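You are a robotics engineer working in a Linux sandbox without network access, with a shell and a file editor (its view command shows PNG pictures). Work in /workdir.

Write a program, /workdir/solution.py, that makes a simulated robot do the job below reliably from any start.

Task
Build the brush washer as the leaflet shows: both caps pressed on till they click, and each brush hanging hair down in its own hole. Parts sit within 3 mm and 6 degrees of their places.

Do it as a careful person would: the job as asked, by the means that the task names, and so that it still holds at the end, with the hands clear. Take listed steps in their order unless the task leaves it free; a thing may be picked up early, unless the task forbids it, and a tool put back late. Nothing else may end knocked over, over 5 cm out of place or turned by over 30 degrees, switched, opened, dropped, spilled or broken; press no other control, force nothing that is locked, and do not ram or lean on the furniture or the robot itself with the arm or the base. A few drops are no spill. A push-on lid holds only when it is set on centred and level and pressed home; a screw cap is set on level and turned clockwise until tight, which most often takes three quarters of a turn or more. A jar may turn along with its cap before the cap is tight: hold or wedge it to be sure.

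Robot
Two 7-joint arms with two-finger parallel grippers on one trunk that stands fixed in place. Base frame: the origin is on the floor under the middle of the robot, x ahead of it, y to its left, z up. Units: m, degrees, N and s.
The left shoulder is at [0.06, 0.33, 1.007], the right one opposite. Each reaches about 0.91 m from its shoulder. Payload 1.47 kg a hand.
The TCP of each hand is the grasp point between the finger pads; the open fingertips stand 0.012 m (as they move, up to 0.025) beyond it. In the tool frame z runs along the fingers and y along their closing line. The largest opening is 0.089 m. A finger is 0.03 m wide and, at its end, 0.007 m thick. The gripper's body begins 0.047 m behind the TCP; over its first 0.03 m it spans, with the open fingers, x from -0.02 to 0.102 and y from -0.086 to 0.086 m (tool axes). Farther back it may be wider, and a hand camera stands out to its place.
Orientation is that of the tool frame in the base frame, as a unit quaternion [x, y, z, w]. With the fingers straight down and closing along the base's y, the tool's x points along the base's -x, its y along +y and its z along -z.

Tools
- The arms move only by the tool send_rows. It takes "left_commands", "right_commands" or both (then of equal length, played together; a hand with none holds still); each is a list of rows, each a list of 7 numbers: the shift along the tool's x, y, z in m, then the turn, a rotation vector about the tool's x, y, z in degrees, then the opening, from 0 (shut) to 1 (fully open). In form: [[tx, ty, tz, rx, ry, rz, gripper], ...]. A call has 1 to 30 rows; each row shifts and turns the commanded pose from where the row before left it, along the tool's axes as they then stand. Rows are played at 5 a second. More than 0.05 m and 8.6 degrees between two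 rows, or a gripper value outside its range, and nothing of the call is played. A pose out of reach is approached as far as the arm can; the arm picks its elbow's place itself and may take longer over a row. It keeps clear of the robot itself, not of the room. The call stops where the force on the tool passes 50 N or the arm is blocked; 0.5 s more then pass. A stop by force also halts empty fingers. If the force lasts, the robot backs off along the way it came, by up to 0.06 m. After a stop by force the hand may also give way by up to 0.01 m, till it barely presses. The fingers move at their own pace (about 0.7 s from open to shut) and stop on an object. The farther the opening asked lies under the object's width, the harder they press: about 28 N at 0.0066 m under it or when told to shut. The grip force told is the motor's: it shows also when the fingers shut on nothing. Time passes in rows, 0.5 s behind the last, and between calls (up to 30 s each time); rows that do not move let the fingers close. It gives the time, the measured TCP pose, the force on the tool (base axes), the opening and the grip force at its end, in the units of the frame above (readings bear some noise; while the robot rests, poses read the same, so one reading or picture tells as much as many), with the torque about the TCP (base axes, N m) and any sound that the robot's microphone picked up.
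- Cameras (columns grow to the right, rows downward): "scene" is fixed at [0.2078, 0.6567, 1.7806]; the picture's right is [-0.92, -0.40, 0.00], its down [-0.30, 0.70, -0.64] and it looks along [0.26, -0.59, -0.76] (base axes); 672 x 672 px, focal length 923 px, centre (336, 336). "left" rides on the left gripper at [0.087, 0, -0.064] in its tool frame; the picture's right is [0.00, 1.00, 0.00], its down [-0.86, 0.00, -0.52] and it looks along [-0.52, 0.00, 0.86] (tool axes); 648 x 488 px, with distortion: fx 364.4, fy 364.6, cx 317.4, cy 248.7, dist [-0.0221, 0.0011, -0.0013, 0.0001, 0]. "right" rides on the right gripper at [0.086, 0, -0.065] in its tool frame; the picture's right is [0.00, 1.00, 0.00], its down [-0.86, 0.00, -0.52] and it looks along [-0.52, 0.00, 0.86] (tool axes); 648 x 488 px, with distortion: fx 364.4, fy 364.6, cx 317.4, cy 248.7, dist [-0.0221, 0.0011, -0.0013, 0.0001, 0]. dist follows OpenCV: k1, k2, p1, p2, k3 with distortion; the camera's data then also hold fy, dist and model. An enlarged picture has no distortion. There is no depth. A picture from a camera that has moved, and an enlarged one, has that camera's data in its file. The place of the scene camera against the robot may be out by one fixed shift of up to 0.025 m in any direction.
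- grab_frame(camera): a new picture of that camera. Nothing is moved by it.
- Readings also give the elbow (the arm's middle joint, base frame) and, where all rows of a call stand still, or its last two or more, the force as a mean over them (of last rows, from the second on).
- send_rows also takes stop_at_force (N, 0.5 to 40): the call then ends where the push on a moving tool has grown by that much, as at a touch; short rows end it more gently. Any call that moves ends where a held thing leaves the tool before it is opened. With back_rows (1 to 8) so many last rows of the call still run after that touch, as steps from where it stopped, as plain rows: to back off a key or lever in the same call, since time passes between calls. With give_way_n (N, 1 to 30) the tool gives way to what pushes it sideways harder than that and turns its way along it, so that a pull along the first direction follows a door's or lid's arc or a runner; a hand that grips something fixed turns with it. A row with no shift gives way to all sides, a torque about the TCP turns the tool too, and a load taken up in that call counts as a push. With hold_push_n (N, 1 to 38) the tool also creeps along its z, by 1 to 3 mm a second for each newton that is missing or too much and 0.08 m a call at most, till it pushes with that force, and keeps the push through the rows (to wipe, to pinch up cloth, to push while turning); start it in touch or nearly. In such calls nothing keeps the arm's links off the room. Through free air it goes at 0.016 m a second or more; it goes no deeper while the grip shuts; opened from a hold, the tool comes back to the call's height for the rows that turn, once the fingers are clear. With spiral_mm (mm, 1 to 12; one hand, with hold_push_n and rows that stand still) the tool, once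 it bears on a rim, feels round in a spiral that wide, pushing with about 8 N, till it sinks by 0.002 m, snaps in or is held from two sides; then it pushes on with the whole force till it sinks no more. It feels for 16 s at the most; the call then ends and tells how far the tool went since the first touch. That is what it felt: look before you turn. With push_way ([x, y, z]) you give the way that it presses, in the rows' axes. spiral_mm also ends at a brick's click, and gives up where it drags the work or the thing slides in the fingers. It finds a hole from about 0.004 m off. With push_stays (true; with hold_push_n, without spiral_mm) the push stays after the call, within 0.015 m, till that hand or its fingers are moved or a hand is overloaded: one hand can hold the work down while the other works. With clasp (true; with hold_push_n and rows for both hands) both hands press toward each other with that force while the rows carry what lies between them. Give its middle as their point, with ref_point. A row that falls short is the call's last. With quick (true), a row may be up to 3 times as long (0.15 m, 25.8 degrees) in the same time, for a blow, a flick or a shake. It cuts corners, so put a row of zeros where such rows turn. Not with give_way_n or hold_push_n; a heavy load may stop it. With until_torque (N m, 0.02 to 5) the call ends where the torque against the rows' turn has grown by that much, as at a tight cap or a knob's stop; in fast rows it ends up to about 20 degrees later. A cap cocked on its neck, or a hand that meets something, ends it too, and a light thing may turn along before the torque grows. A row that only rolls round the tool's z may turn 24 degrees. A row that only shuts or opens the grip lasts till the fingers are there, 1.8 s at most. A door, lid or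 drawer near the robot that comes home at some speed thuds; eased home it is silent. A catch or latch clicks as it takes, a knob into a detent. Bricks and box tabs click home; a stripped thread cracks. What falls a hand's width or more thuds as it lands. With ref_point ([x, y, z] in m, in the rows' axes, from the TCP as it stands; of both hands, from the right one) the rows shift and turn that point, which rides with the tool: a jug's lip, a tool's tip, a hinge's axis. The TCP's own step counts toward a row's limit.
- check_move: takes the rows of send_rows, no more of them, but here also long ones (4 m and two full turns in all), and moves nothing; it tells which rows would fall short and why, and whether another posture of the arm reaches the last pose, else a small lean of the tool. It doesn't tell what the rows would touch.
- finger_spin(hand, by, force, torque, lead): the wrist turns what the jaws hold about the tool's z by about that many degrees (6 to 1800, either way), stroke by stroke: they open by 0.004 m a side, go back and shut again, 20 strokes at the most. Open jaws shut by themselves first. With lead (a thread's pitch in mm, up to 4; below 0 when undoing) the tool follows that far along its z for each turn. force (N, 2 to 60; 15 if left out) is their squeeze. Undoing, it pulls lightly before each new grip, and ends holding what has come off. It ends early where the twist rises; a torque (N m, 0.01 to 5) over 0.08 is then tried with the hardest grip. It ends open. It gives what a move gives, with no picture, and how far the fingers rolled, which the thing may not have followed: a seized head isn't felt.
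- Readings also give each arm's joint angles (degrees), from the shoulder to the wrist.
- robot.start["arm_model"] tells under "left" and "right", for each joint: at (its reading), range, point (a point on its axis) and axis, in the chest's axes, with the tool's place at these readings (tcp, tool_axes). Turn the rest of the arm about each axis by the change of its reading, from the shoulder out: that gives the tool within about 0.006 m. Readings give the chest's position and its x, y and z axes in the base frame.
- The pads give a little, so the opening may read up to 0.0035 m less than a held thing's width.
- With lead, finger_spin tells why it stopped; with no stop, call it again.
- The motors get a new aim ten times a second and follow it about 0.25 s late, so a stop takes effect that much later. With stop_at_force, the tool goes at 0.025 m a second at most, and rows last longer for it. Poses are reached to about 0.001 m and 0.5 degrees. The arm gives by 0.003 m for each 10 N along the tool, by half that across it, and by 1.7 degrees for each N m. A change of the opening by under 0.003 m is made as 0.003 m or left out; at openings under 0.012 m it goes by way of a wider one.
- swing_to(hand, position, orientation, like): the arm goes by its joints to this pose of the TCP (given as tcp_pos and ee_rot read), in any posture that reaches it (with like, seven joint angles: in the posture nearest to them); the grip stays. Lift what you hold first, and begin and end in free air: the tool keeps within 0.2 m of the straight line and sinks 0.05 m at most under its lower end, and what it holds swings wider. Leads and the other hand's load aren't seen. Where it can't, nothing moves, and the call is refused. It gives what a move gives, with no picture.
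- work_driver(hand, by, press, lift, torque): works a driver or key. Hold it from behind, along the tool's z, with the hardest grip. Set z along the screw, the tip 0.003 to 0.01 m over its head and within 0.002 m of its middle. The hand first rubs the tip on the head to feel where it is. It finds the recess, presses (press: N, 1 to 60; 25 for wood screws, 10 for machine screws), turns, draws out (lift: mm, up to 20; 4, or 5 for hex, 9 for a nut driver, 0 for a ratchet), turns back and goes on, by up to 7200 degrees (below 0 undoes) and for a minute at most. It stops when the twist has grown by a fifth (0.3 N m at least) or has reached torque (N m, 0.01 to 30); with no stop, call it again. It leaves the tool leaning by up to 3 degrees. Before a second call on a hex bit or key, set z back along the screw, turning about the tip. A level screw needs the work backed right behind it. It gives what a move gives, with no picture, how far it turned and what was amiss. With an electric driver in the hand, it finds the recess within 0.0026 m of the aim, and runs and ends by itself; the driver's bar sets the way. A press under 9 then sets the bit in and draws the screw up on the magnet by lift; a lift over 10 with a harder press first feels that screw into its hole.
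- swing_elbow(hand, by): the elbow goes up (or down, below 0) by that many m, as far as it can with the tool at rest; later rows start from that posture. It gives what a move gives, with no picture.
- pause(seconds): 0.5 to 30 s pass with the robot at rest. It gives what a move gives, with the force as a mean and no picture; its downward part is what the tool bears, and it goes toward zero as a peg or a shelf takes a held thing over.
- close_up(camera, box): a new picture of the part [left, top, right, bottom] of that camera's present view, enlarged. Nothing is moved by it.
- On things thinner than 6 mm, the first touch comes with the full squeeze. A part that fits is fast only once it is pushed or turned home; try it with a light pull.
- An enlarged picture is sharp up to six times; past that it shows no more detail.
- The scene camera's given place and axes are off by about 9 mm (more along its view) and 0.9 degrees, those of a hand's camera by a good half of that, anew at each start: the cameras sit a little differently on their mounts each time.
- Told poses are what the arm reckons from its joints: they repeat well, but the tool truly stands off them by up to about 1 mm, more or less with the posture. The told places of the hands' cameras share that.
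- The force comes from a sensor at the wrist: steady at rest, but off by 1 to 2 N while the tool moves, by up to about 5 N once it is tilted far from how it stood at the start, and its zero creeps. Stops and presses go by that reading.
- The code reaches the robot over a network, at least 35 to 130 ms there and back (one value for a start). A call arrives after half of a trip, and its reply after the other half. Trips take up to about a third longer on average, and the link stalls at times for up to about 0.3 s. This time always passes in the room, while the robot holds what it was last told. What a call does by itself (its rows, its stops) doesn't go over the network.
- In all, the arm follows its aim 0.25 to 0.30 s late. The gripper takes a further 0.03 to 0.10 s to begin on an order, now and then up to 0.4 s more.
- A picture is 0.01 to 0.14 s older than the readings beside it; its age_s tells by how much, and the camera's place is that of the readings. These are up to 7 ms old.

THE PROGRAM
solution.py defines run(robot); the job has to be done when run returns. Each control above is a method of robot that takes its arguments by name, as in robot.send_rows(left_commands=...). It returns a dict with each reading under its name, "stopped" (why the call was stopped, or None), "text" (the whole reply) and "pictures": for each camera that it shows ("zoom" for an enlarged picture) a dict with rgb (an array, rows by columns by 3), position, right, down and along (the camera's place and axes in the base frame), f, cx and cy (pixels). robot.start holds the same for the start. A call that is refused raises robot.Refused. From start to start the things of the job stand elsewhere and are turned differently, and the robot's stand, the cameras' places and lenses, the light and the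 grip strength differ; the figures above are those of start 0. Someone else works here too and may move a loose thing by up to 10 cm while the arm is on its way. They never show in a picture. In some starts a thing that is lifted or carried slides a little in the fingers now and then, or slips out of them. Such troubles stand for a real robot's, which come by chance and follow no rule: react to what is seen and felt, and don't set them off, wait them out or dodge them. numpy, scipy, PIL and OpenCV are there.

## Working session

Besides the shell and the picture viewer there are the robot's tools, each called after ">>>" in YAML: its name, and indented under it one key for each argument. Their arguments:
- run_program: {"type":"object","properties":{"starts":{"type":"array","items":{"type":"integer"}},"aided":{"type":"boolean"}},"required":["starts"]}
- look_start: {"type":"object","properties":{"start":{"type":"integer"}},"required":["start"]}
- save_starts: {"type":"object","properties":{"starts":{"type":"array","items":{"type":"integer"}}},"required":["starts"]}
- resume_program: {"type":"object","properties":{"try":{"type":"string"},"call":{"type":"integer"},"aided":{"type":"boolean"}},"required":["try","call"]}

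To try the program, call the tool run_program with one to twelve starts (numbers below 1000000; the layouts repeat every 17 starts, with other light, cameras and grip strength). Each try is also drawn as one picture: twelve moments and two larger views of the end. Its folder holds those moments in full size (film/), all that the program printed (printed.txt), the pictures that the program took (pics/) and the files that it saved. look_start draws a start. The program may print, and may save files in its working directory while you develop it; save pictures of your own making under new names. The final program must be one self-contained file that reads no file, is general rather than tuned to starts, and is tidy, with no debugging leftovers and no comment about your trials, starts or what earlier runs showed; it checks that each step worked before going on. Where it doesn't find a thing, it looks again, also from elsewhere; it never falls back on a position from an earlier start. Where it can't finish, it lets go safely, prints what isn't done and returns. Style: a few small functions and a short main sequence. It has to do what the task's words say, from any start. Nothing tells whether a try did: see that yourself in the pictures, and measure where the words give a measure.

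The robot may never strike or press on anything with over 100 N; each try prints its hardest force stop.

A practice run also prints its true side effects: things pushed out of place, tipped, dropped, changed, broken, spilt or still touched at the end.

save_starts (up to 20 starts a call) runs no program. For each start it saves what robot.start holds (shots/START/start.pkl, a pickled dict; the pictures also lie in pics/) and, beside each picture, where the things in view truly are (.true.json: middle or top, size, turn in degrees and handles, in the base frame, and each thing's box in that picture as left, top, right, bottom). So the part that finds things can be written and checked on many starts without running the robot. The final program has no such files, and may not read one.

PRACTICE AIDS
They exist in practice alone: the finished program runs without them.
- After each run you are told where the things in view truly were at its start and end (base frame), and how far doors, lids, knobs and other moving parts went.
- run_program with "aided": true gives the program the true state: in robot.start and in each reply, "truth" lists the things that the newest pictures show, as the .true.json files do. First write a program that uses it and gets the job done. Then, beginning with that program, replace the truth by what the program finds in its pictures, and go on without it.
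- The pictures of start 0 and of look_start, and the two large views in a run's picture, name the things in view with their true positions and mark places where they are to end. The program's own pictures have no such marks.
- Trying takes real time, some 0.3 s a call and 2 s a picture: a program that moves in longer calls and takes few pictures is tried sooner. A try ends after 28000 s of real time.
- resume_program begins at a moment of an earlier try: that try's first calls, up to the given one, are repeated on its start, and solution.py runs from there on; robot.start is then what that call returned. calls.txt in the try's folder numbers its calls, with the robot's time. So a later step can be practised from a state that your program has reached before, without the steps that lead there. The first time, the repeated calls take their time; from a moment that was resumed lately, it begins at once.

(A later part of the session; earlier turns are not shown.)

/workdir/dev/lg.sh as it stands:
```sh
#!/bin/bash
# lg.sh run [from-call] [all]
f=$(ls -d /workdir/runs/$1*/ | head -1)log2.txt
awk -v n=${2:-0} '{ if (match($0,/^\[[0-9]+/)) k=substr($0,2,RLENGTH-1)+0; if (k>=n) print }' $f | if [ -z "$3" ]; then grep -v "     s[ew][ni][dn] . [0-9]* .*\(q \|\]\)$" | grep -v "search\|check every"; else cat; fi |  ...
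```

```bash
cd /workdir; cat dev/src/c_see.py
```

```text
# ---------------------------------------------------------------- seeing

COMPASS = np.radians(np.arange(0, 180, 15))


class Lens:
    """Where a camera is, and how it maps points to a picture's pixels."""

    def __init__(self, picture, camera):
        self.camera, self.focal = camera, picture["f"]
        self.centre, self.size = np.array([picture["cx"], picture["cy"]]), np.array(picture["rgb"].shape[1::-1])

    @property
    def eye(self):
        return self.camera[:3, 3]

    def depth(self, points):
        return (points - self.eye) @ self.camera[:3, 2]

    def pixels(self, points):
        local = (points - self.eye) @ self.camera[:3, :3]
        return local[..., :2] / np.maximum(local[..., 2:], 0.01) * self.focal + self.centre

    def shows(self, points, border=4):
        pixels = self.pixels(points)
        return ((pixels > border) & (pixels < self.size - border)).all(-1)


class View(Lens):
    """An undistorted picture, prepared for finding edges and colours."""

    def __init__(self, picture, camera):
        super().__init__(picture, camera)
        self.shade = np.log(cv2.GaussianBlur(picture["rgb"].astype(np.float32), (0, 0), 0.8) + 10)
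        self.faint = 3 * np.median(length(np.diff(self.shade, axis=1), axis=2)) + 0.01
        down, right = np.gradient(self.shade, axis=(0, 1))
        grain = ((right + 1j * down) ** 2).sum(2)
        grain /= abs(grain) + self.faint ** 2
        self.grain = cv2.GaussianBlur(np.dstack([grain.real, grain.imag]), (0, 0), 1.2)

    def read(self, layer, points, shifts=np.zeros((1, 3))):
        """A layer's values at the points (columns) under each shift (rows); zero outside the picture."""
        if not len(shifts) or not len(points):
            return np.zeros((len(shifts), len(points), *layer.shape[2:]))
        if len(shifts) > 30000:
            return np.vstack([self.read(layer, points, half) for half in np.array_split(shifts, 2)])
        x, y, z = (np.float32((points - self.eye) @ axis) + np.float32(shifts @ axis)[:, None]
                   for axis in self.camera[:3, :3].T)
        scale = float(self.focal) / np.maximum(z, 0.01)
        return cv2.remap(layer, x * scale + float(self.centre[0]), y * scale + float(self.centre[1]), cv2.INTER_LINEAR)

    def likeness(self, colour):
        """How well each pixel matches the colour, whatever the light."""
        shade = np.log(np.float32(colour) + 10)
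        light = (self.shade - shade).mean(2)
        tint = length(self.shade - shade - light[..., None], axis=2)
        return np.exp(-(light / 0.6) ** 4 - (tint / (0.2 + 0.3 * shade.std())) ** 4)

    def sample(self, pixels):
        grid = pixels.astype(np.float32).reshape(len(pixels), -1, 2)
        found = cv2.remap(self.shade, grid, None, cv2.INTER_LINEAR, borderMode=cv2.BORDER_REPLICATE)
        return found.reshape(*pixels.shape[:-1], 3)


def in_sight(points, lens, bodies):
    """Which points are in the picture and hidden by none of the bodies."""
    seen, ways, far = lens.shows(points), unit(lens.eye - points), length(lens.eye - points, axis=1)
    for body in bodies:
        rays, gone = np.flatnonzero(seen), np.full(len(points), 0.6 * MM)
        for least in np.geomspace(0.2 * MM, 0.01, 40):
            free = body.distance(points[rays] + ways[rays] * gone[rays, None])
            seen[rays] = free > -0.12 * MM
            gone[rays] += np.maximum(free, least)
            rays = rays[seen[rays] & (gone[rays] < far[rays])]
            if not len(rays):
                break
    return seen


def outline(body, view, others, spacing=7):
    """The body's edge points and tangents that the view shows, so many pixels apart, in its own frame."""
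    step = spacing * length(body.points - view.eye, axis=1).min() / view.focal
    points, tangents = body.shape.edges(put(inverse(body.pose), view.eye), step)
    keep = in_sight(put(body.pose, points), view, [body, *others])
    return points[keep], tangents[keep]


def match(view, points, tangents, reach):
    """For each edge point: its normal across the line of sight, the gap (m) to the picture's edge, a weight."""
    pixels = view.pixels(points)
    along = unit(view.pixels(points + tangents * 1e-4) - pixels)
    across = along[:, ::-1] * (1, -1)
    steps = np.arange(-np.ceil(reach) - 2, np.ceil(reach) + 3)
    grid = (pixels[:, None, None] + across[:, None, None] * steps[:, None, None]
            + along[:, None, None] * np.arange(-2, 3)[:, None])
    profile = view.sample(grid).mean(2)
    slope = length(profile[:, 2:] - profile[:, :-2], axis=2) / 2
    before, here, after, steps = slope[:, :-2], slope[:, 1:-1], slope[:, 2:], steps[2:-2]
    strength = np.where((here >= before) & (here > after), here ** 2 / (here ** 2 + view.faint ** 2), 0)
    offsets = steps + 0.5 * (after - before) / np.maximum(2 * here - before - after, 1e-6)
    merit = strength * np.exp(-2 * np.minimum(offsets / reach, 3) ** 2)
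    best = np.arange(len(points)), merit.argmax(1)
    normals = unit(np.cross(tangents, points - view.eye))
    pixels_per_metre = ((view.pixels(points + normals * 1e-4) - pixels) * across).sum(1) / 1e-4
    return normals, np.clip(offsets[best], -reach - 1, reach + 1) / pixels_per_metre, merit[best]


def fit(body, view, others, slack, pivot=None, reaches=(5, 4, 3, 3, 2, 2)):
    """Shifts and turns the body (slack: mm and degrees along the base's axes) onto the picture's edges.

    Returns the share of its edges that the picture then shows, in the direction where that is least."""
    slack = np.r_[np.array(slack[:3]) * MM, np.radians(slack[3:])] + 1e-7
    anchor = np.zeros(3) if pivot is None else put(inverse(body.pose), pivot)
    own_points, own_tangents = outline(body, view, others)
    if len(own_points) < 12:
        return 0
    total = np.zeros(6)
    for reach in reaches:
        points, pivot = put(body.pose, own_points), put(body.pose, anchor)
        normals, gaps, weights = match(view, points, own_tangents @ body.pose[:3, :3].T, reach)
        rows = np.hstack([normals, np.cross(points - pivot, normals)])
        noise = np.hypot(0.5 * view.depth(points) / view.focal, 0.1 * MM)
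        weighted = rows.T * weights / noise ** 2 * 30 / len(points)
        step = np.linalg.solve(weighted @ rows + np.diag(slack ** -2), weighted @ gaps - total / slack ** 2)
        body.pose, total = moved(body.pose, step[:3], np.degrees(step[3:]), pivot), total + step
    shares = (normals @ view.camera[:3, :2] @ [np.cos(COMPASS), np.sin(COMPASS)]) ** 4 + 1e-6
    return (weights @ shares / shares.sum(0)).min()


def grid(view, point, reach, pitch, axes=np.eye(3)):
    """Shifts in the plane of the first two axes, so many pixels apart."""
    step = pitch * view.depth(point) / view.focal
    steps = np.arange(-(reach // step), reach // step + 1) * step
    return np.stack(np.meshgrid(steps, steps), -1).reshape(-1, 2) @ axes[:, :2].T


def scan(thing, view, others, frames, shifts, paint=None):
    """Tries the thing in each frame under each shift. Returns each shift's best score and frame."""
    points, tangents = (values[::len(values) // 120 + 1] for values in outline(thing, view, others))
    scores = np.zeros((len(frames), len(shifts)))
    for score, frame in zip(scores, frames):
        score[:] = 1 if paint is None else view.read(paint, replace(thing, pose=frame).spots, shifts).mean(1)
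        score[score < 0.6] = 0
        u, v = unit(view.pixels(put(frame, points + tangents * 1e-4)) - view.pixels(put(frame, points))).T
        grain = view.read(view.grain, put(frame, points), shifts[score > 0])
        score[score > 0] *= np.tensordot(grain, np.float32([v * v - u * u, -2 * u * v]).T) / max(len(u), 1)
    return scores.max(0), np.array(frames)[scores.argmax(0)]


@dataclass
class Play:
    """How a thing may differ from its guessed pose: what is tried, and the slack of the fit."""
    slack: tuple
    turns: tuple
    lifts: tuple = (0,)


YAWS = [(0, 0, angle) for angle in (0, -1.5, 1.5, -3, 3)]
RESTING = Play((5, 5, 0, 0, 0, 5), YAWS)
STANDING = Play((5, 5, 0, 2, 2, 0), list(product((0, -2, 2), (0, -2, 2), (0,))))
LEANING = Play((0.4, 0.4, 0.3, 2, 2, 0), YAWS[:1])
FREE = Play((8, 8, 8, 1.5, 1.5, 3), YAWS, range(-24, 25, 4))
HELD = Play((4, 0.7, 3, 0.5, 5, 0.5), [(0, angle, 0) for angle in (0, -2, 2, -4, 4, -7, 7)], (0, -3, 3, -6, 6))


def snap(thing, view, others, reach, play):
    """Moves a thing to where it fits the picture best. Returns it at that pose, and how well it fits."""
    pivot, plane = (10 * MM * UP, view.camera[:3, :3]) if play is HELD else (thing.spots[0], np.eye(3))
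    shifts = grid(view, thing.spots[0], reach, 2.5, plane)
    scores, frames = scan(thing, view, others, [moved(thing.pose, 0, turned, pivot) for turned in play.turns], shifts)
    best = np.argmax(scores * (1 - 0.1 * length(shifts, axis=1) / reach))
    frame, pivot = moved(frames[best], shifts[best]), pivot + shifts[best]
    if play is LEANING:
        frame, pivot = moved(thing.pose, 0, np.degrees(np.cross(UP, shifts[best]) / 0.15)), thing.pose[:3, 3]
    thing = replace(thing, pose=frame)
    return thing, fit(thing, view, others, play.slack, pivot)


def locate(thing, view, others, reach=12 * MM, play=None):
    """Finds a thing near its pose. Returns it at the new pose, and how well it fits."""
    if play is None:
        play = RESTING if thing.shape is not POST or thing.pose[2, 2] < 0.9 else LEANING if thing.built else STANDING
    trials = [snap(replace(thing, pose=raised(thing.pose, lift * MM)), view, others, reach, play) for lift in play.lifts]
    best = np.argmax([score * (1 - 0.01 * abs(lift)) for (_, score), lift in zip(trials, play.lifts)])
    return max(snap(trials[best][0], view, others, 5 * MM, play), trials[best], key=lambda trial: trial[1])


def search(thing, view, others, middle, floor):
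    """Looks for a resting thing round a point of the table. Returns the likely finds, the best first."""
    finds, paint = [], view.likeness(thing.colour)
    for frame, yaws in thing.rests if thing.mishaps else thing.rests[:1]:
        trial = replace(thing, pose=moved(frame, (*(middle - replace(thing, pose=frame).spots[0])[:2], TABLE + 3 * MM)))
        pivot = trial.spots[0]
        shifts = grid(view, pivot, 0.2, 2)
        shifts = shifts[(length(shifts, axis=1) < 0.2) & (view.read(paint, pivot[None], shifts)[:, 0] > 0.5)]
        frames = [moved(trial.pose, 0, (0, 0, yaw), pivot) for yaw in yaws]
        scores, frames = scan(trial, view, [], frames, shifts, paint)
        for _ in range(6 if len(shifts) else 0):
            best = scores.argmax()
            lift = floor(pivot + shifts[best]) - TABLE - 3 * MM
            guess = replace(thing, pose=moved(frames[best], shifts[best] + lift * UP))
            if in_sight(guess.spots, view, others).mean() > 0.5:
                finds.append(locate(guess, view, others, reach=5 * MM))
            scores[length(shifts - shifts[best], axis=1) < 0.015] = 0
    return [find for find, score in sorted(finds, key=lambda find: -find[1]) if score > 0.2][:6]
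```

```bash
cd /workdir; cat dev/src/d_arm.py
```

```text
# ---------------------------------------------------------------- an arm

WIDE = 0.0888
REACH = 0.645
HOME_JOINTS = [-126.3, 73.8, 137.7, 137.3, -55.3, 77.9, 24.9]


class Mishap(Exception):
    """A step that did not work."""


def camera_pose(picture):
    axes = np.column_stack([picture["right"], picture["down"], picture["along"]])
    return pose(picture["position"], Rotation.from_matrix(axes).as_matrix())


class Arm:
    def __init__(self, robot, side):
        self.robot, self.side, self.reading = robot, side, robot.start
        sign = 1 if side == "left" else -1
        self.shoulder = np.array(robot.start["chest position"]) + (0.06, 0.33 * sign, 0)
        self.home = pose(self.shoulder + (0.36, 0.12 * sign, 0.093), leaning(0, 31))
        self.sample = robot.start["pictures"][side]
        self.mount, self.mount_error = inverse(self.tool) @ camera_pose(self.sample), np.eye(4)
        self.opening, self.load = WIDE, None

    def sense(self, name):
        return np.array(self.reading[f"{self.side}_{name}"])

    @property
    def tool(self):
        return pose(self.sense("tcp_pos"), Rotation.from_quat(self.sense("ee_rot")).as_matrix())

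    def bodies(self, tool):
        """The hand and what it holds, with the tool at this pose."""
        if self.load is None:
            return [Body(hand_shape(self.opening), tool)]
        return [Body(hand_shape(self.load.width), tool), replace(self.load, pose=tool @ self.load.pose)]

    def stretch(self, tool):
        """How far the arm has to reach for this pose."""
        wrist = (put(tool, (0, 0, -0.247)) - self.shoulder) @ tool[:3, :3]
        return np.hypot(wrist[2], length(wrist[:2]) - 0.076)

    def strain(self, tool):
        """How awkward this pose is for the arm."""
        easy = leaning(bearing(tool[:3, 3] - self.shoulder), 0)
        twist = np.degrees(np.arccos(np.clip(tool[:3, 1] @ easy[:, 1], -1, 1)))
        return (max(self.stretch(tool) - 0.59, 0) / 0.015) ** 2 + (twist / 40) ** 2 + (tool[2, 1] / 0.04) ** 2

    def drawn_in(self, tool):
        """The pose, moved toward the shoulder till it is well within reach."""
        while self.stretch(tool) > REACH - 0.01:
            tool = moved(tool, 0.004 * unit((self.shoulder - tool[:3, 3]) * (1, 1, 0.3)))
        return tool

    def rows(self, poses):
        steps = [inverse(a) @ b for a, b in pairwise(poses)]
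        return [[*step[:3, 3].tolist(), *angles(step).tolist(), self.opening / WIDE] for step in steps]

    def can_pass(self, *stops):
        reply = self.robot.check_move(**{f"{self.side}_commands": self.rows([self.tool, *stops])})
        return not any("fall short" in key for key in reply)

    def send(self, rows, **options):
        """Plays the rows. Returns whether they ran to their end."""
        for first in range(0, len(rows), 30):
            self.reading = self.robot.send_rows(**{f"{self.side}_commands": rows[first:first + 30]}, **options)
            if self.load and self.sense("grip_width") < self.load.width - 0.006:
                lost, self.load = self.load, None
                lost.pose = self.tool @ lost.pose
                raise Mishap(f"the {lost.name} slipped out of the fingers")
            if self.reading["stopped"]:
                return False
        return True

    def go(self, *stops, pace=0.04):
        poses = [self.tool] + [step for leg in pairwise([self.tool, *stops]) for step in between(*leg, pace)[1:]]
        if not self.send(self.rows(poses)):
            raise Mishap(f"the {self.side} arm was stopped: {self.reading['stopped']}")

    def lift(self, height, pace=0.04):
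        goal = raised(self.tool, height)
        self.go(self.drawn_in(goal) if height > 0.04 else goal, pace=pace)

    def toward(self, tool, point):
        """The present pose, shifted so that a point of the load, or else the TCP, is where that pose has it."""
        point = put(self.load.pose, point) if self.load else np.zeros(3)
        return moved(self.tool, put(tool, point) - put(self.tool, point))

    def sink(self, tool, steps, point=(0, 0, 0)):
        """Comes down to a pose in short steps (mm), each of which takes out the sideways error."""
        for step in steps:
            self.go(self.toward(raised(tool, step * MM), point))

    def feel(self, tool, point=(0, 0, 0), force=4):
        """Goes toward a pose till the hand meets something. Returns whether it got there."""
        return self.send(self.rows(between(self.tool, self.toward(tool, point), 0.005)), stop_at_force=force)

    def set_fingers(self, opening):
        self.opening = opening
        self.send(self.rows([self.tool] * 2))

    def swing(self, joints):
        model = self.robot.start["arm_model"][self.side]
        tool = pose(model["tcp"], np.transpose(model["tool_axes"]))
        for angle, at, point, axis in reversed(list(zip(joints, model["at"], model["point"], model["axis"]))):
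            tool = moved(tool, 0, (angle - at) * unit(np.array(axis)), np.array(point))
        place, axes = tool[:3, 3] + self.robot.start["chest position"], Rotation.from_matrix(tool[:3, :3])
        self.reading = self.robot.swing_to(hand=self.side, position=place.tolist(), like=joints.tolist(),
                                           orientation=axes.as_quat().tolist())

    def unwind(self):
        """Brings the joints to the posture from which every move begins, in stages if need be."""
        for stages in (1, 3):
            if abs(self.sense("joint angles") - HOME_JOINTS).max() > 15:
                with suppress(self.robot.Refused):
                    for joints in np.linspace(self.sense("joint angles"), HOME_JOINTS, stages + 1)[1:]:
                        self.swing(joints)

    def over(self, point, distance, heading=0, tilt=31):
        """The tool pose from which the camera looks at a point."""
        axes = leaning(bearing(point - self.shoulder) + heading, tilt)
        return self.drawn_in(pose(point - axes @ put(self.mount, distance * UP), axes))

    def lens(self, tool):
        return Lens(self.sample, tool @ self.mount @ self.mount_error)

    def vantage(self, tool, points):
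        """The pose nearest to this one from which the camera sees the points past the hand and its load."""
        shifts = np.array(list(product(np.linspace(-0.2, 0, 11), np.linspace(-0.2, 0.2, 21), (0, 0.04))))
        for shift in sorted(shifts, key=length):
            trial = moved(tool, shift)
            lens = self.lens(trial)
            if (self.stretch(trial) < REACH - 0.01 and lens.shows(points, 60).all()
                    and in_sight(points, lens, self.bodies(trial)).all()):
                return trial
        raise Mishap(f"the {self.side} camera has no clear view")

    def look(self, points=None, margin=0.02):
        """A new picture: the whole view, or enlarged round some points."""
        self.reading = self.robot.pause(seconds=0.5)
        lens = self.lens(self.tool)
        middle = half = lens.size / 2
        if points is not None:
            pixels = np.clip(lens.pixels(points), 0, lens.size)
            scale = lens.focal / max(lens.depth(points).mean(), 0.03)
            wanted = np.maximum(np.ptp(pixels, axis=0) / 2 + margin * scale, 0.04 * scale)
            half = half * np.clip((wanted / half).max(), 0.2, 1)
            middle = np.clip((pixels.min(0) + pixels.max(0)) / 2, half, lens.size - half)
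        box = np.r_[middle - half, middle + half].round().astype(int).tolist()
        picture = self.robot.close_up(camera=self.side, box=box)["pictures"]["zoom"]
        return View(picture, camera_pose(picture) @ self.mount_error)
```

```bash
cd /workdir; cat dev/src/e_job.py; cat dev/harness.py
```

```text
# ---------------------------------------------------------------- the bench: what is where, and the way there

STILL_THERE, FOUND, SURE = 0.28, 0.4, 0.7
OUTLOOKS = np.array(list(product((0.48, 0.64), np.linspace(-0.44, 0.44, 5), (TABLE,))))


class Bench:
    def __init__(self, robot):
        self.arms = [Arm(robot, "left"), Arm(robot, "right")]
        self.base, self.trays, self.parts = kit()
        self.troubles = Mishap, robot.Refused

    def things(self, but=None):
        """All whose pose is known and that no hand holds."""
        held = [arm.load for arm in self.arms]
        return [thing for thing in (self.base, *self.trays, *self.parts)
                if thing.pose is not None and thing is not but and thing not in held]

    def floor(self, point):
        decks = [(self.base, 12 * MM)] + [(tray, 4 * MM) for tray in self.trays]
        return TABLE + max([0] + [deck for thing, deck in decks if thing.pose is not None
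                                  and (abs(put(inverse(thing.pose), point)) < thing.shape.points.max(0))[:2].all()])

    def update(self, thing, frame):
        if thing is self.base:
            for part in self.parts:
                if part.built:
                    part.pose = frame @ inverse(thing.pose) @ part.pose
        thing.pose = frame

    def place(self, thing):
        return self.base.pose @ thing.seat

    def nearest_arm(self, point):
        return min(self.arms, key=lambda arm: length(arm.shoulder - point))

    def travel(self, arm, goal, margin=0.02):
        """Goes up, across and down, as high as it takes to pass everything."""
        start, things = arm.tool, self.things()
        for height in max(start[2, 3], goal[2, 3]) + np.arange(0, 0.3, 0.015):
            ends = [arm.drawn_in(raised(end, height - end[2, 3])) for end in (start, goal)]
            if all(gaps([*arm.bodies(tool), Body(CAMERA, tool)], things).min() > margin
                   for tool in between(*ends, 0.03, 15)):
                return arm.go(*ends, goal)
        raise Mishap(f"the {arm.side} arm has no free way")

    def go_home(self, arm):
        self.travel(arm, arm.home)
        arm.unwind()

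    def sight(self, arm, thing, points=None):
        """Takes a close look at a thing, and at the base if it is built onto that. Returns whether it is there."""
        view = arm.look(thing.points if points is None else points)
        for each in (self.base, thing) if thing.built else (thing,):
            guess = replace(each, pose=self.place(each)) if each.built else each
            others = arm.bodies(arm.tool) + self.things(but=each)
            found, score = locate(guess, view, others, 0.006 if thing.built else 0.012)
            if score > STILL_THERE:
                self.update(each, found.pose)
        return score > STILL_THERE

    def expect(self, arm, thing):
        if not self.sight(arm, thing):
            raise Mishap(f"the {thing.name} is not where it should be")

    def examine(self, arm, thing, guess):
        """Takes a close look at what may be the thing. Returns it as seen, and how well it fits."""
        return locate(guess, arm.look(guess.points), arm.bodies(arm.tool) + self.things(but=thing))

    def identify(self, arm, thing, guesses, examine):
        """Takes the best of the guesses for the thing. Returns whether that is good enough."""
        best, top = None, FOUND
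        for guess in guesses:
            found, score = examine(self, arm, thing, guess)
            if score > top:
                best, top = found, score
            if top > SURE:
                break
        if best:
            self.update(thing, best.pose)
        return bool(best)

    def find(self, arm, things, near, examine=examine):
        """Looks for things round a point, and then from other places over the table."""
        outlooks = OUTLOOKS[abs(OUTLOOKS - arm.shoulder)[:, 1] < 0.6]
        for spot in [np.array([*near[:2], TABLE]), *sorted(outlooks, key=lambda spot: length(spot - near))]:
            self.travel(arm, arm.over(spot, 0.42))
            view, hand, missing = arm.look(), arm.bodies(arm.tool), []
            for thing in things:
                floor = self.floor if isinstance(thing, Part) else lambda point: TABLE
                guesses = search(thing, view, hand + self.things(but=thing), spot, floor)
                if not self.identify(arm, thing, guesses, examine):
                    missing.append(thing)
            things = missing
            if not things:
                return
        raise Mishap(f"the {things[0].name} is nowhere to be seen")


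def calibrate(bench, arm, base, guess):
    """Works out how the camera sits on the hand, from views of the base. Returns that, and whether they agree."""
    seen = []
    for distance, heading, tilt in ((0.32, 0, 31), (0.32, 40, 40), (0.32, -40, 40), (0.23, 0, 31)):
        bench.travel(arm, arm.over(guess.pose[:3, 3], distance, heading, tilt))
        view = arm.look(guess.points, 0.03)
        found, score = locate(guess, view, arm.bodies(arm.tool), 0.02, FREE)
        if score < STILL_THERE:
            return guess, False
        fit(found, view, arm.bodies(arm.tool), FREE.slack)
        seen.append((view.camera @ inverse(arm.mount_error), inverse(view.camera) @ found.pose))

    def solution(x):
        return pose(x[:3] * MM, turn(*x[3:6])), pose((*x[6:8] * MM, TABLE), turn(0, 0, x[8]))

    def misfit(x):
        error, true = solution(x)
        misses = [inverse(true) @ camera @ error @ relative for camera, relative in seen]
        return np.r_[x[:3] / (4, 4, 8), x[3:6] / 0.5,
                     np.ravel([np.r_[miss[:3, 3] / (0.5 * MM), angles(miss) / (0.2, 0.2, 0.12)] for miss in misses])]

    best = least_squares(misfit, np.r_[np.zeros(6), guess.pose[:2, 3] / MM, bearing(guess.pose[:, 0])])
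    if abs(best.fun).max() > 6:
        return guess, False
    arm.mount_error, frame = solution(best.x)
    return replace(base, pose=frame), True


def survey(bench):
    """Calibrates both hand cameras and finds the base, the trays and the parts."""
    for arm in bench.arms:
        arm.unwind()
    for arm, tray, side in zip(bench.arms, bench.trays, (1, -1)):
        middle = OUTLOOKS.mean(0) if bench.base.pose is None else bench.base.pose[:3, 3]
        bench.find(arm, [bench.base], middle, calibrate)
        bench.find(arm, [tray], bench.base.pose[:3, 3] + (0, 0.26 * side, 0))
        bench.find(arm, [part for part in bench.parts if (part.shape in (RAIL, BRUSH)) == (side < 0)], tray.pose[:3, 3])
        bench.go_home(arm)


# ---------------------------------------------------------------- moving a part

def crowding(bench, part, tool):
    """How close the open hand comes to other things on its way down to this pose."""
    hand, things = [hand_shape(part.opening), CAMERA], bench.things(but=part)
    near = np.concatenate([gaps([Body(shape, raised(tool, up)) for shape in hand], things) for up in (0, 0.025)])
    return np.exp(-near.clip(-0.01) / (3 * MM)).sum() / 10 + 100 * (near.min() < -1 * MM)


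def easiest(bench, arm, part, grip, frame, turns, above):
    """Cost, turn and tool pose of the best ways to hold a part in this frame."""
    tools = [frame @ turned @ inverse(grip) for turned in turns]
    costs = [(max(arm.strain(tool), arm.strain(raised(tool, above))), index) for index, tool in enumerate(tools)
             if max(arm.stretch(tool), arm.stretch(raised(tool, above))) < REACH and tool[2, 2] < 0.1]
    return [(cost + crowding(bench, part, tools[index]), turns[index], tools[index])
            for cost, index in sorted(costs)[:6] if cost < 40]


def plan(bench, part):
    """Chooses the arm, the grip, and how the hand is turned when it takes the part and when it sets it."""
    options, turns = [], [turned @ roll for turned in part.symmetry for roll in part.rolls]
    for arm, (rank, grip) in product(bench.arms, enumerate(part.grips)):
        takes = easiest(bench, arm, part, grip, part.pose, turns, 0.02)
        sets = easiest(bench, arm, part, grip, bench.place(part), part.symmetry, part.stroke + 0.005) if takes else []
        for (taking, take, start), (setting, put_on, goal) in product(takes, sets):
            cost = taking + setting + rank + (length(angles(goal @ inverse(start))) / 70) ** 2
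            options.append((cost, arm, grip, take, put_on, start, goal))
    options = sorted((option for option in options if option[0] < 100), key=itemgetter(0))[:12]
    tried = part.mishaps // 2
    for _, arm, grip, take, put_on, start, goal in options[tried:] + options[:tried]:
        high = [arm.drawn_in(raised(tool, 0.1)) for tool in (start, goal)]
        if arm.can_pass(high[0], start, *high, goal):
            part.seat = part.seat @ put_on
            return arm, grip, take
    raise Mishap(f"no hand can reach the {part.name}")


def pick(bench, arm, part, grip, take):
    """Looks at the part twice on the way down, grips it and lifts it off."""
    def grasp(height=0):
        return raised(part.pose @ take @ inverse(grip), height)

    bench.travel(arm, arm.drawn_in(grasp(0.1)))
    bench.expect(arm, part)
    arm.opening = part.opening
    arm.go(arm.drawn_in(grasp(0.07)), grasp(0.03))
    bench.expect(arm, part)
    arm.go(grasp(0.024))
    arm.sink(grasp(), [18])
    if not arm.feel(grasp()):
        if arm.tool[2, 3] > grasp(2 * MM)[2, 3]:
            raise Mishap(f"the fingers do not get down to the {part.name}")
        arm.lift(0.7 * MM)
    arm.set_fingers(0)
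    if abs(arm.sense("grip_width") - part.width) > 0.004:
        raise Mishap(f"the fingers missed the {part.name}")
    held = inverse(arm.tool) @ grasp() @ grip
    part.origin, arm.load = arm.tool @ held, part
    part.pose = moved(held, (0, -put(held, put(inverse(grip), (0, 0, 0.01)))[1], 0))
    arm.lift(0.02, pace=0.015)


def measure_grip(arm):
    """Looks at how the part sits between the fingers."""
    part = arm.load
    view = arm.look(arm.bodies(arm.tool)[1].points, 0.01)
    view.camera = inverse(arm.tool) @ view.camera
    found, score = locate(part, view, arm.bodies(pose())[:1], 6 * MM, HELD)
    if score > STILL_THERE:
        part.pose = found.pose


def aim(bench, arm, mouth):
    """Looks at what takes this point of the held part. Returns where the two have to meet."""
    part = arm.load
    for _ in range(2):
        frame = raised(bench.place(part), part.stroke)
        point = put(frame, mouth)
        taker = min(part.on, key=lambda thing: length(thing.pose[:2, 3] - point[:2]))
        ring = np.array([put(turned, (part.shape.points[:, 1].max() + 0.006, 0, 0)) for turned in spins(45)])
        bench.travel(arm, arm.vantage(raised(frame, 0.025) @ inverse(part.pose), np.vstack([point, point + ring])))
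        if bench.sight(arm, taker, point + ring * (1 if taker.shape is POST else 2)):
            return put(taker.pose @ inverse(taker.seat) @ raised(part.seat, part.stroke), mouth)
        bench.find(arm, [bench.base], bench.base.pose[:3, 3])
    raise Mishap(f"the {taker.name} is not in its place")


def enter(bench, arm, nudge):
    """Brings the held part onto what takes it, mouth by mouth. Returns whether it went down to its place."""
    part = arm.load
    targets = [aim(bench, arm, mouth) + nudge for mouth in part.mouths]
    measure_grip(arm)
    place = bench.place(part)
    tipped = place @ pose(axes=turn(0, 3 * np.sign(part.mouths[0][0]), 0))
    for mouth, target in zip(part.mouths, targets):
        tool = moved(tipped, target - put(tipped, mouth)) @ inverse(part.pose)
        if mouth is part.mouths[0]:
            bench.travel(arm, raised(tool, 0.012), margin=0.005)
        arm.sink(tool, (8, 5, 2) if mouth is part.mouths[0] else (3, 2), mouth)
        if not arm.feel(raised(tool, -min(0.006, part.stroke / 2)), mouth):
            return False
    tool = raised(tool, -part.stroke) if part.shape is BRUSH else moved(place, nudge) @ inverse(part.pose)
    if part.on[0] is not bench.base:
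        arm.go(raised(tool, arm.tool[2, 3] - tool[2, 3]))
    doubt = max(0.004, part.stroke / 12)
    arm.feel(raised(tool, -doubt))
    return arm.tool[2, 3] - tool[2, 3] < doubt


def insert(bench, arm):
    for nudge in ((0, 0), (0, 0), (1.3, 0), (-1.3, 0), (0, 1.3), (0, -1.3)):
        if enter(bench, arm, np.array([*nudge, 0]) * MM):
            return
        arm.lift(0.03, pace=0.01)
    raise Mishap(f"the {arm.load.name} does not go in")


def release(arm):
    part, arm.load = arm.load, None
    part.pose = arm.tool @ part.pose
    arm.set_fingers(part.opening)
    arm.go(raised(arm.tool, 0.02), arm.drawn_in(raised(arm.tool, 0.075)))
    arm.set_fingers(WIDE)


def put_on(bench, part):
    arm, grip, take = plan(bench, part)
    pick(bench, arm, part, grip, take)
    insert(bench, arm)
    release(arm)
    part.built = True
    bench.expect(arm, part)
    bench.go_home(arm)


# ---------------------------------------------------------------- the caps

POKES = [grip(tilt, (0, 0, 16), (-15, 0, 25)) for tilt in (33, 45)]


def hover(bench, cap):
    """Looks at a cap from just above it. Returns the arm, and its pose with the shut fingertips on the cap."""
    ways = [(cost, arm, tool) for arm, poke in product(bench.arms, POKES)
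            for cost, _, tool in easiest(bench, arm, cap, poke, cap.pose, cap.symmetry, 0.06)]
    if not ways:
        raise Mishap("no hand can reach the cap")
    _, arm, tool = min(ways, key=itemgetter(0))
    guess = cap.pose[:3, 3]
    bench.travel(arm, raised(tool, 0.06))
    bench.expect(arm, cap)
    return arm, moved(tool, cap.pose[:3, 3] - guess)


@contextmanager
def touching(arm, tool):
    """Sets the shut fingertips lightly on a cap, and afterwards takes them straight off."""
    arm.set_fingers(0)
    arm.go(raised(tool, 0.02))
    arm.sink(tool, [10])
    arm.feel(raised(tool, -0.004))
    yield
    for _ in range(8):
        if arm.sense("force")[2] > 4:
            arm.lift(min(arm.sense("force")[2] / 1200, 0.012))
    arm.lift(0.06)
    arm.set_fingers(WIDE)


def press_home(bench, cap):
    """Pushes on a cap, harder and harder, till it clicks."""
    arm, tool = hover(bench, cap)
    with touching(arm, tool):
        for _ in range(16):
            arm.lift(-0.004)
            clicked = "snap" in arm.reading["text"] or "click" in arm.reading["text"]
            if clicked or arm.sense("force")[2] > 42:
                break
    if not clicked:
        raise Mishap("the cap does not click")
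    bench.go_home(arm)


def centre(bench, cap):
    """Draws a cap over its socket if the post leans. Returns whether it was there already."""
    arm, tool = hover(bench, cap)
    shift = bench.place(cap)[:3, 3] - cap.pose[:3, 3]
    if length(shift) > 1.3 * MM:
        with touching(arm, tool):
            pressed = raised(arm.tool, -0.004)
            arm.go(pressed, moved(pressed, shift), moved(pressed, shift), moved(pressed, shift + 0.006 * UP))
    bench.go_home(arm)
    return length(shift) <= 1.3 * MM


def straighten(bench):
    """Takes the play out of the posts, so that rail, caps and brushes sit over their places."""
    for _ in range(4):
        if all([centre(bench, part) for part in bench.parts if part.shape is CAP]):
            return


# ---------------------------------------------------------------- the job

def put_back(bench, arm):
    tool = arm.load.origin @ inverse(arm.load.pose)
    bench.travel(arm, raised(tool, 0.03), margin=0.005)
    arm.sink(tool, (24, 20))
    arm.feel(tool)


def let_go(bench):
    """Puts back what a hand still holds, and brings both hands home."""
    for arm in bench.arms:
        with suppress(*bench.troubles):
            if arm.load:
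                put_back(bench, arm)
        with suppress(*bench.troubles):
            if arm.load:
                release(arm)
            if length(arm.tool[:3, 3] - arm.home[:3, 3]) > 0.01:
                arm.set_fingers(min(max(arm.opening, arm.sense("grip_width") + 0.01), WIDE))
                arm.lift(max(1 - arm.tool[2, 3], 0))
                arm.set_fingers(WIDE)
                bench.go_home(arm)


def in_place(bench, arm, part):
    """Looks at the part's place. Returns whether it is there."""
    bench.travel(arm, arm.over(put(bench.place(part), (0, 0, 0.03)), 0.38, tilt=50))
    part.built, part.pose = True, bench.place(part)
    part.built = bench.sight(arm, part)
    return part.built


def relocate(bench, part):
    """Finds out where a part is after a mishap: in its place, or somewhere round where it was last."""
    near = part.pose[:3, 3]
    arm = bench.nearest_arm(near)
    if length((near - bench.place(part)[:3, 3])[:2]) > 0.06 or not in_place(bench, arm, part):
        part.pose = None
        bench.find(arm, [part], near)
    bench.go_home(arm)


def build(bench, part):
    for part.mishaps in range(6):
        if part.mishaps:
            relocate(bench, part)
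        try:
            if not part.built:
                put_on(bench, part)
            return press_home(bench, part) if part.shape is CAP else None
        except bench.troubles as trouble:
            print(f"Trying again: {trouble}.")
            let_go(bench)
    part.built = False
    raise Mishap(f"the {part.name} could not be put on")


def inspect(bench):
    """Takes a last look at every part."""
    arm = bench.nearest_arm(bench.base.pose[:3, 3])
    if not all([in_place(bench, arm, part) for part in bench.parts]):
        raise Mishap("not every part is seen in its place")
    bench.go_home(arm)


def run(robot):
    bench = Bench(robot)
    try:
        survey(bench)
        for part in bench.parts:
            build(bench, part)
        straighten(bench)
        inspect(bench)
    except bench.troubles as trouble:
        print(f"Stopped: {trouble}. Not done:", [part.name for part in bench.parts if not part.built])
        let_go(bench)


# ======== dev harness
import time as _t, traceback as _tb, pickle as _pk, os as _os
np.set_printoptions(precision=1, suppress=True, linewidth=220)
_S = dict(n=0, truth=None, t0=_t.time(), clock=0)
_NM = {'base': 'washer base', 'pot': 'rinsing pot', 'sieve': 'pot sieve', 'post': 'washer post', 'cap': 'post cap', 'rail': 'brush rail'}
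def LOG(*a):
    with open('log2.txt', 'a') as f: print(f"[{_S['n']} {_S['clock']:.0f}s]", *a, file=f)
class _Robot:
    def __init__(s, r): s.r = r; s.start = r.start; s.Refused = r.Refused
    def __getattr__(s, name):
        def call(**kw):
            try: r = getattr(s.r, name)(**kw)
            except s.Refused as e: LOG('REFUSED', name, str(e)[:150]); raise
            _S['n'] += 1; _S['clock'] = r.get('clock', _S['clock'])
            if r.get('truth'): _S['truth'] = r['truth']
            extra = [l for l in r['text'].split('\n') if not l.startswith(("left_", "right_", "chest", "clock", "truth")) and 'joints allow' not in l and l.strip()]
            if name in ('send_rows', 'swing_to'):
                h = kw.get('hand') or ('left' if 'left_commands' in kw else 'right')
                LOG('   ', name[:4], h[0], len(kw.get(h + '_commands', [])), np.array(r[h + '_tcp_pos']) * 1e3, 'F', r[h + '_force'], 'w', round(r[h + '_grip_width'] * 1e3, 1), round(r[h + '_finger_force']), 'q', np.round(r[h + '_joint angles']).astype(int).tolist() if len(kw.get(h + '_commands', [0] * 9)) > 6 else '', *[e[:200] for e in extra])
            elif name == 'check_move': LOG('    check', r['text'][:200])
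            return r
        return call
def _err(thing):
    if not _S['truth']: return ''
    h = {'base': 28, 'pot': 56, 'sieve': 74, 'post': 159, 'cap': 16, 'rail': 10, 'tray': 18}.get(thing.name, 174)
    c = put(thing.pose, (0, 0, h * MM / 2)); T = [t for t in _S['truth'] if t['name'].endswith(_NM.get(thing.name, thing.name))]
    if not T: return ''
    t = min(T, key=lambda t: length(t['centre'] - c)); return f"err {(c - t['centre']) * 1e3} tilt {t['tilt']}"
_view0 = View.__init__
def _vinit(s, picture, camera): _view0(s, picture, camera); s.rgb = picture['rgb']; s.picture = picture
View.__init__ = _vinit
_locate0, _search0 = locate, search
def _draw(view, b, others, name):
    im = view.rgb.astype(np.float32); im = (255 * (im / max(np.percentile(im, 98), 1)).clip(0, 1) ** .7).astype(np.uint8)
    P, T = outline(b, view, others)
    if len(P):
        P = put(b.pose, P); n, g, w = match(view, P, T @ b.pose[:3, :3].T, 2)
        for p, k in zip(view.pixels(P), w): cv2.circle(im, tuple((p * 16).astype(int).tolist()), 18, (int(255 * (1 - k)), int(255 * k), 0), -1, cv2.LINE_AA, 4)
    cv2.putText(im, name, (5, 20), 0, .7, (255, 255, 0), 2); cv2.imwrite('v' + name.replace(' ', '_') + '.jpg', im[..., ::-1])
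def _lite(b): return dict(blocks=b.shape.blocks, solids=b.shape.solids, pose=b.pose.copy(), name=getattr(b, 'name', 'hand'))
def locate(thing, view, others, *a, **k):
    found, score = _locate0(thing, view, others, *a, **k); reach = a[0] if a else .012; a = a[1:]
    if not _S.get('quiet'):
        d = (put(found.pose, (0, 0, 0)) - put(thing.pose, (0, 0, 0))) * 1e3
        LOG('  held' if (a and a[0] is HELD) else '  see', thing.name, f'{score:.2f}', 'at', found.pose[:3, 3] * 1e3, 'moved', d, angles(found.pose @ inverse(thing.pose)), _err(replace(found, pose=_S['tool'] @ found.pose) if (a and a[0] is HELD) else found))
        _draw(view, found, others, f"{_S['n']:03d} {thing.name}")
        with open('fits.pkl', 'ab') as f: _pk.dump(dict(n=_S['n'], pic=dict(view.picture, rgb=cv2.imencode('.png', view.rgb)[1]), camera=view.camera, thing=_lite(thing), found=found.pose, score=score, truth=_S['truth'], tool=_S['tool'], others=[_lite(o) for o in others], play='HELD' if a and a[0] is HELD else 'FREE' if a and a[0] is FREE else None, reach=reach, built=getattr(thing, 'built', False)), f)
    return found, score
def search(thing, *a):
    _S['quiet'] = True; t = _t.time(); r = _search0(thing, *a); _S['quiet'] = False
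    LOG('  search', thing.name, f'{_t.time() - t:.1f}s', *[f.pose[:3, 3] * 1e3 for f in r]); return r
_look0 = Arm.look
def _look(s, *a): v = _look0(s, *a); _S['tool'] = s.tool; return v
Arm.look = _look
_plan0 = plan
def plan(bench, part, *a):
    t = _t.time(); r = _plan0(bench, part, *a); arm, grip, take = r[:3]
    A, B = part.pose @ take @ inverse(grip), bench.place(part) @ inverse(grip)
    LOG('PLAN', part.name, arm.side, 'grip', [i for i, g in enumerate(part.grips) if g is grip], *[f'head {bearing(T[:3, 1]) + 90:.0f} roll {T[2, 1]:.2f} ext {arm.stretch(T):.3f} crowd {crowding(bench, part, T):.1f};' for T in (A, B)], f'{_t.time() - t:.1f}s'); return r
_cal0 = calibrate
def calibrate(bench, arm, *a):
    f, ok = _cal0(bench, arm, *a)
    LOG('CAL', *((arm.mount_error[:3, 3] * 1e3, angles(arm.mount_error).round(2).tolist(), _err(f), 'res', round(abs(_S['ls'].fun).max(), 1)) if ok else ['failed', _S['ls'].fun if 'ls' in _S else ''])); return f, ok
_ls0 = least_squares
def least_squares(*a): _S['ls'] = _ls0(*a); return _S['ls']
def _minit(s, *a): Exception.__init__(s, *a); LOG('MISHAP', *a)
Mishap.__init__ = _minit
_asm0, _survey0, _RESUME = build, survey, None
def build(bench, part, *a):
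    if _RESUME and part.built: return
    _pk.dump(dict(things=[(t.pose, getattr(t, 'seat', None), getattr(t, 'built', None)) for t in (bench.base, *bench.trays, *bench.parts)], arms=[(a.mount, a.mount_error) for a in bench.arms]), open(f"state{_S['n']}.pkl", 'wb'))
    LOG('=====', part.name); return _asm0(bench, part, *a)
def survey(bench):
    if not _RESUME: return _survey0(bench)
    for t, (p, s, b) in zip((bench.base, *bench.trays, *bench.parts), _RESUME['things']): t.pose, t.seat, t.built = p, s, b
    for a, (m, e) in zip(bench.arms, _RESUME['arms']): a.mount, a.mount_error = m, e
_str0, _ins0 = straighten, inspect
def _final(bench, label):
    r = bench.arms[0].robot.grab_frame(camera='scene'); T = r.get('truth'); out = []
    if not T: return
    t = next(t for t in T if t['name'] == 'washer base'); B = bench.base.pose.copy(); B[:2, 3] = t['centre'][:2]
    for p in bench.parts:
        c = put(B @ p.seat, (0, 0, {'pot': 56, 'sieve': 74, 'post': 159, 'cap': 16, 'rail': 10}.get(p.name, 174) * MM / 2)); C = [t for t in T if t['name'].endswith(_NM.get(p.name, p.name))]
        out.append(p.name[:3] + (f"{min(length(t['centre'] - c) for t in C) * 1e3:.1f}" if C else '?'))
    LOG('FINAL', label, *out)
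def straighten(bench):
    _pk.dump(dict(things=[(t.pose, t.seat, t.built) for t in (bench.base, *bench.trays, *bench.parts)], arms=[(a.mount, a.mount_error) for a in bench.arms]), open(f"state{_S['n']}.pkl", 'wb'))
    _final(bench, 'before'); _str0(bench); _final(bench, 'after ')
_cen0 = centre
def centre(bench, cap):
    r = _cen0(bench, cap); LOG('CENTRE', (cap.pose - bench.place(cap))[:2, 3] * 1e3); return r
_run0 = run
def run(robot):
    if _RESUME:
        robot.start = dict(robot.pause(seconds=.5), arm_model=_RESUME['arm_model'], pictures={h: robot.grab_frame(camera=h)['pictures'][h] for h in ('left', 'right')}); _S['n'] = _RESUME['n'] + 3
    try: _run0(_Robot(robot))
    except Exception: LOG(_tb.format_exc()); print(_tb.format_exc()[-150:])
    LOG('END real', round(_t.time() - _S['t0']), 'cpu', round(_t.process_time()))
```

```bash
cd /workdir; cat dev/t13.py; cat dev/res.py; cat dev/rg.sh; cat dev/sum.py; cat dev/load.py; ls runs | tail -20
```

```text
"""offsets from the base's nominal seats over time"""
from load import *
SE={'rinsing pot':[(0,-30)],'pot sieve':[(0,-30)],'washer post':[(95,36),(-95,36)],'brush rail':[(0,36)],'post cap':[(95,36),(-95,36)],'orange':[(-48,36)],'teal':[(0,36)],'pink':[(48,36)]}
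def offs(truth,B):
    out=[]
    for k,ss in SE.items():
        for s in ss:
            p=put(B,np.array([*s,0])*MM); T=[t for t in truth if k in t['name'] and length((t['centre']-p)[:2])<.012]
            if T: out.append(f"{k.split()[-1][:4]}"+str((put(inverse(B),T[0]['centre'])[:2]*1e3-s).round(0).astype(int)).replace('[ ','[').replace('  ',' ')+(f"t{T[0]['tilt']}" if T[0]['tilt'] else ''))
    return ' '.join(out)
if __name__=='__main__':
  run=None
  for r in fits(sys.argv[1]):
    if r['run']!=run: run=r['run']; print(run); last=None;B=None
    if r['name']=='base' and r['play'] is None and r['score']>.4 and B is None:
        t=true(r,r['found'][:3,3]); B=r['found'].copy(); B[:2,3]=t['centre'][:2]; print(t, bearing(B[:,0]))
    if B is not None and r['n']>int(sys.argv[2]) and r['name'] not in('base',):
        o=offs(r['truth'],B)
        if o!=last and 'rail' in o: print('  ',r['n'],r['name'][:6],o); last=o
"""res.py RUN STATE [CALL extra.py]"""
import sys,glob,pickle,base64,subprocess
run,n=sys.argv[1],int(sys.argv[2])
d=pickle.load(open(glob.glob(f'/workdir/runs/{run}*/state{n}.pkl')[0],'rb')); d['n']=int(sys.argv[3]) if len(sys.argv)>3 else n
d['arm_model']=pickle.load(open('/workdir/shots/0/start.pkl','rb'))['arm_model']
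extra=open(sys.argv[4]).read() if len(sys.argv)>4 else ''
open('/workdir/dev/_res.py','w').write(f"\nimport base64\n_RESUME=_pk.loads(base64.b64decode({base64.b64encode(pickle.dumps(d))!r}))\n"+extra)
subprocess.run(['/workdir/dev/mk.sh','dev/_res.py'])
#!/bin/bash
# rg.sh run from to [all]
W=${W:-150} /workdir/dev/lg.sh $1 $2 $4 | awk -v n=$3 '{match($0,/^\[[0-9]+/); if (substr($0,2,RLENGTH-1)+0<=n) print}'
"""sum.py RUN: mishaps, weak scores, end offsets"""
import sys,glob,re,numpy as np
for d in sorted(glob.glob(f'/workdir/runs/{sys.argv[1]}*/'),key=lambda d:int(re.findall(r'\d+',d)[-1])):
    L=open(d+'log2.txt').read().split('\n'); s=int(re.findall(r'\d+',d)[-1]); out=[]
    for l in L:
        if 'MISHAP' in l or 'REFUSED' in l or 'Error' in l or 'thud' in l or 'CAL failed' in l or 'FINAL' in l: out.append(re.sub(r' +',' ',re.sub(r'send.*heard','heard',l))[:150])
    print(f'{s} (L{s%17})',L[-2][:40]); [print('    ',o) for o in out]
import sys,glob,pickle,re,numpy as np,cv2
sys.path.insert(0,'/workdir')
src=''.join(open(f).read() for f in sorted(glob.glob('/workdir/dev/src/*.py')))
import types; S=types.ModuleType('S'); sys.modules['S']=S; exec(compile(src,'src','exec'),S.__dict__)
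from S import *
np.set_printoptions(precision=1,suppress=True,linewidth=200)
NM={'base':'washer base','pot':'rinsing pot','sieve':'pot sieve','post':'washer post','cap':'post cap','rail':'brush rail'}
H={'base':28,'pot':56,'sieve':74,'post':159,'cap':16,'rail':10,'tray':18}
def fits(pat):
    for f in sorted(glob.glob(f'/workdir/runs/{pat}*/fits.pkl')):
        with open(f,'rb') as h:
            while True:
                try: r=pickle.load(h)
                except EOFError: break
                r['run']=f.split('/')[-2]; r['name']=r['thing']['name']; yield r
def centre(name,P): return put(P,(0,0,H.get(name,174)*MM/2))
def true(r,c):
    T=[t for t in r.get('truth') or [] if t['name'].endswith(NM.get(r['name'],r['name']))]
    return min(T,key=lambda t:length(t['centre']-c)) if T else None
def body(d):
    s=Shape([drum(0,1,1)]); s.blocks,s.solids,s.drawn=d['blocks'],d['solids'],len(d['blocks']); return Body(s,d['pose'])
def view(r):
    pic=dict(r['pic'],rgb=cv2.imdecode(r['pic']['rgb'],1)); v=View(pic,r['camera']); v.rgb=pic['rgb']; return v
def thing(r):
    b,t,p=kit(); x=next(x for x in (b,*t,*p) if x.name==r['name']); x.pose=r['thing']['pose'].copy()
    if r.get('built'): x.built=True
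    return x
def draw(v,b,others,name):
    im=v.rgb.astype(np.float32); im=(255*(im/max(np.percentile(im,98),1)).clip(0,1)**.7).astype(np.uint8)
    P,T=outline(b,v,others)
    if len(P):
        P=put(b.pose,P); n,g,w=match(v,P,T@b.pose[:3,:3].T,2)
        for p,k in zip(v.pixels(P),w): cv2.circle(im,tuple((p*16).astype(int).tolist()),18,(int(255*(1-k)),int(255*k),0),-1,cv2.LINE_AA,4)
    cv2.imwrite(name,im[...,::-1])
024_start105
024_start106
024_start107
024_start108
024_start109
024_start110
024_start111
025_start112
025_start113
025_start114
025_start115
025_start116
025_start117
025_start118
025_start119
025_start120
025_start121
025_start122
025_start123
026_start121
```

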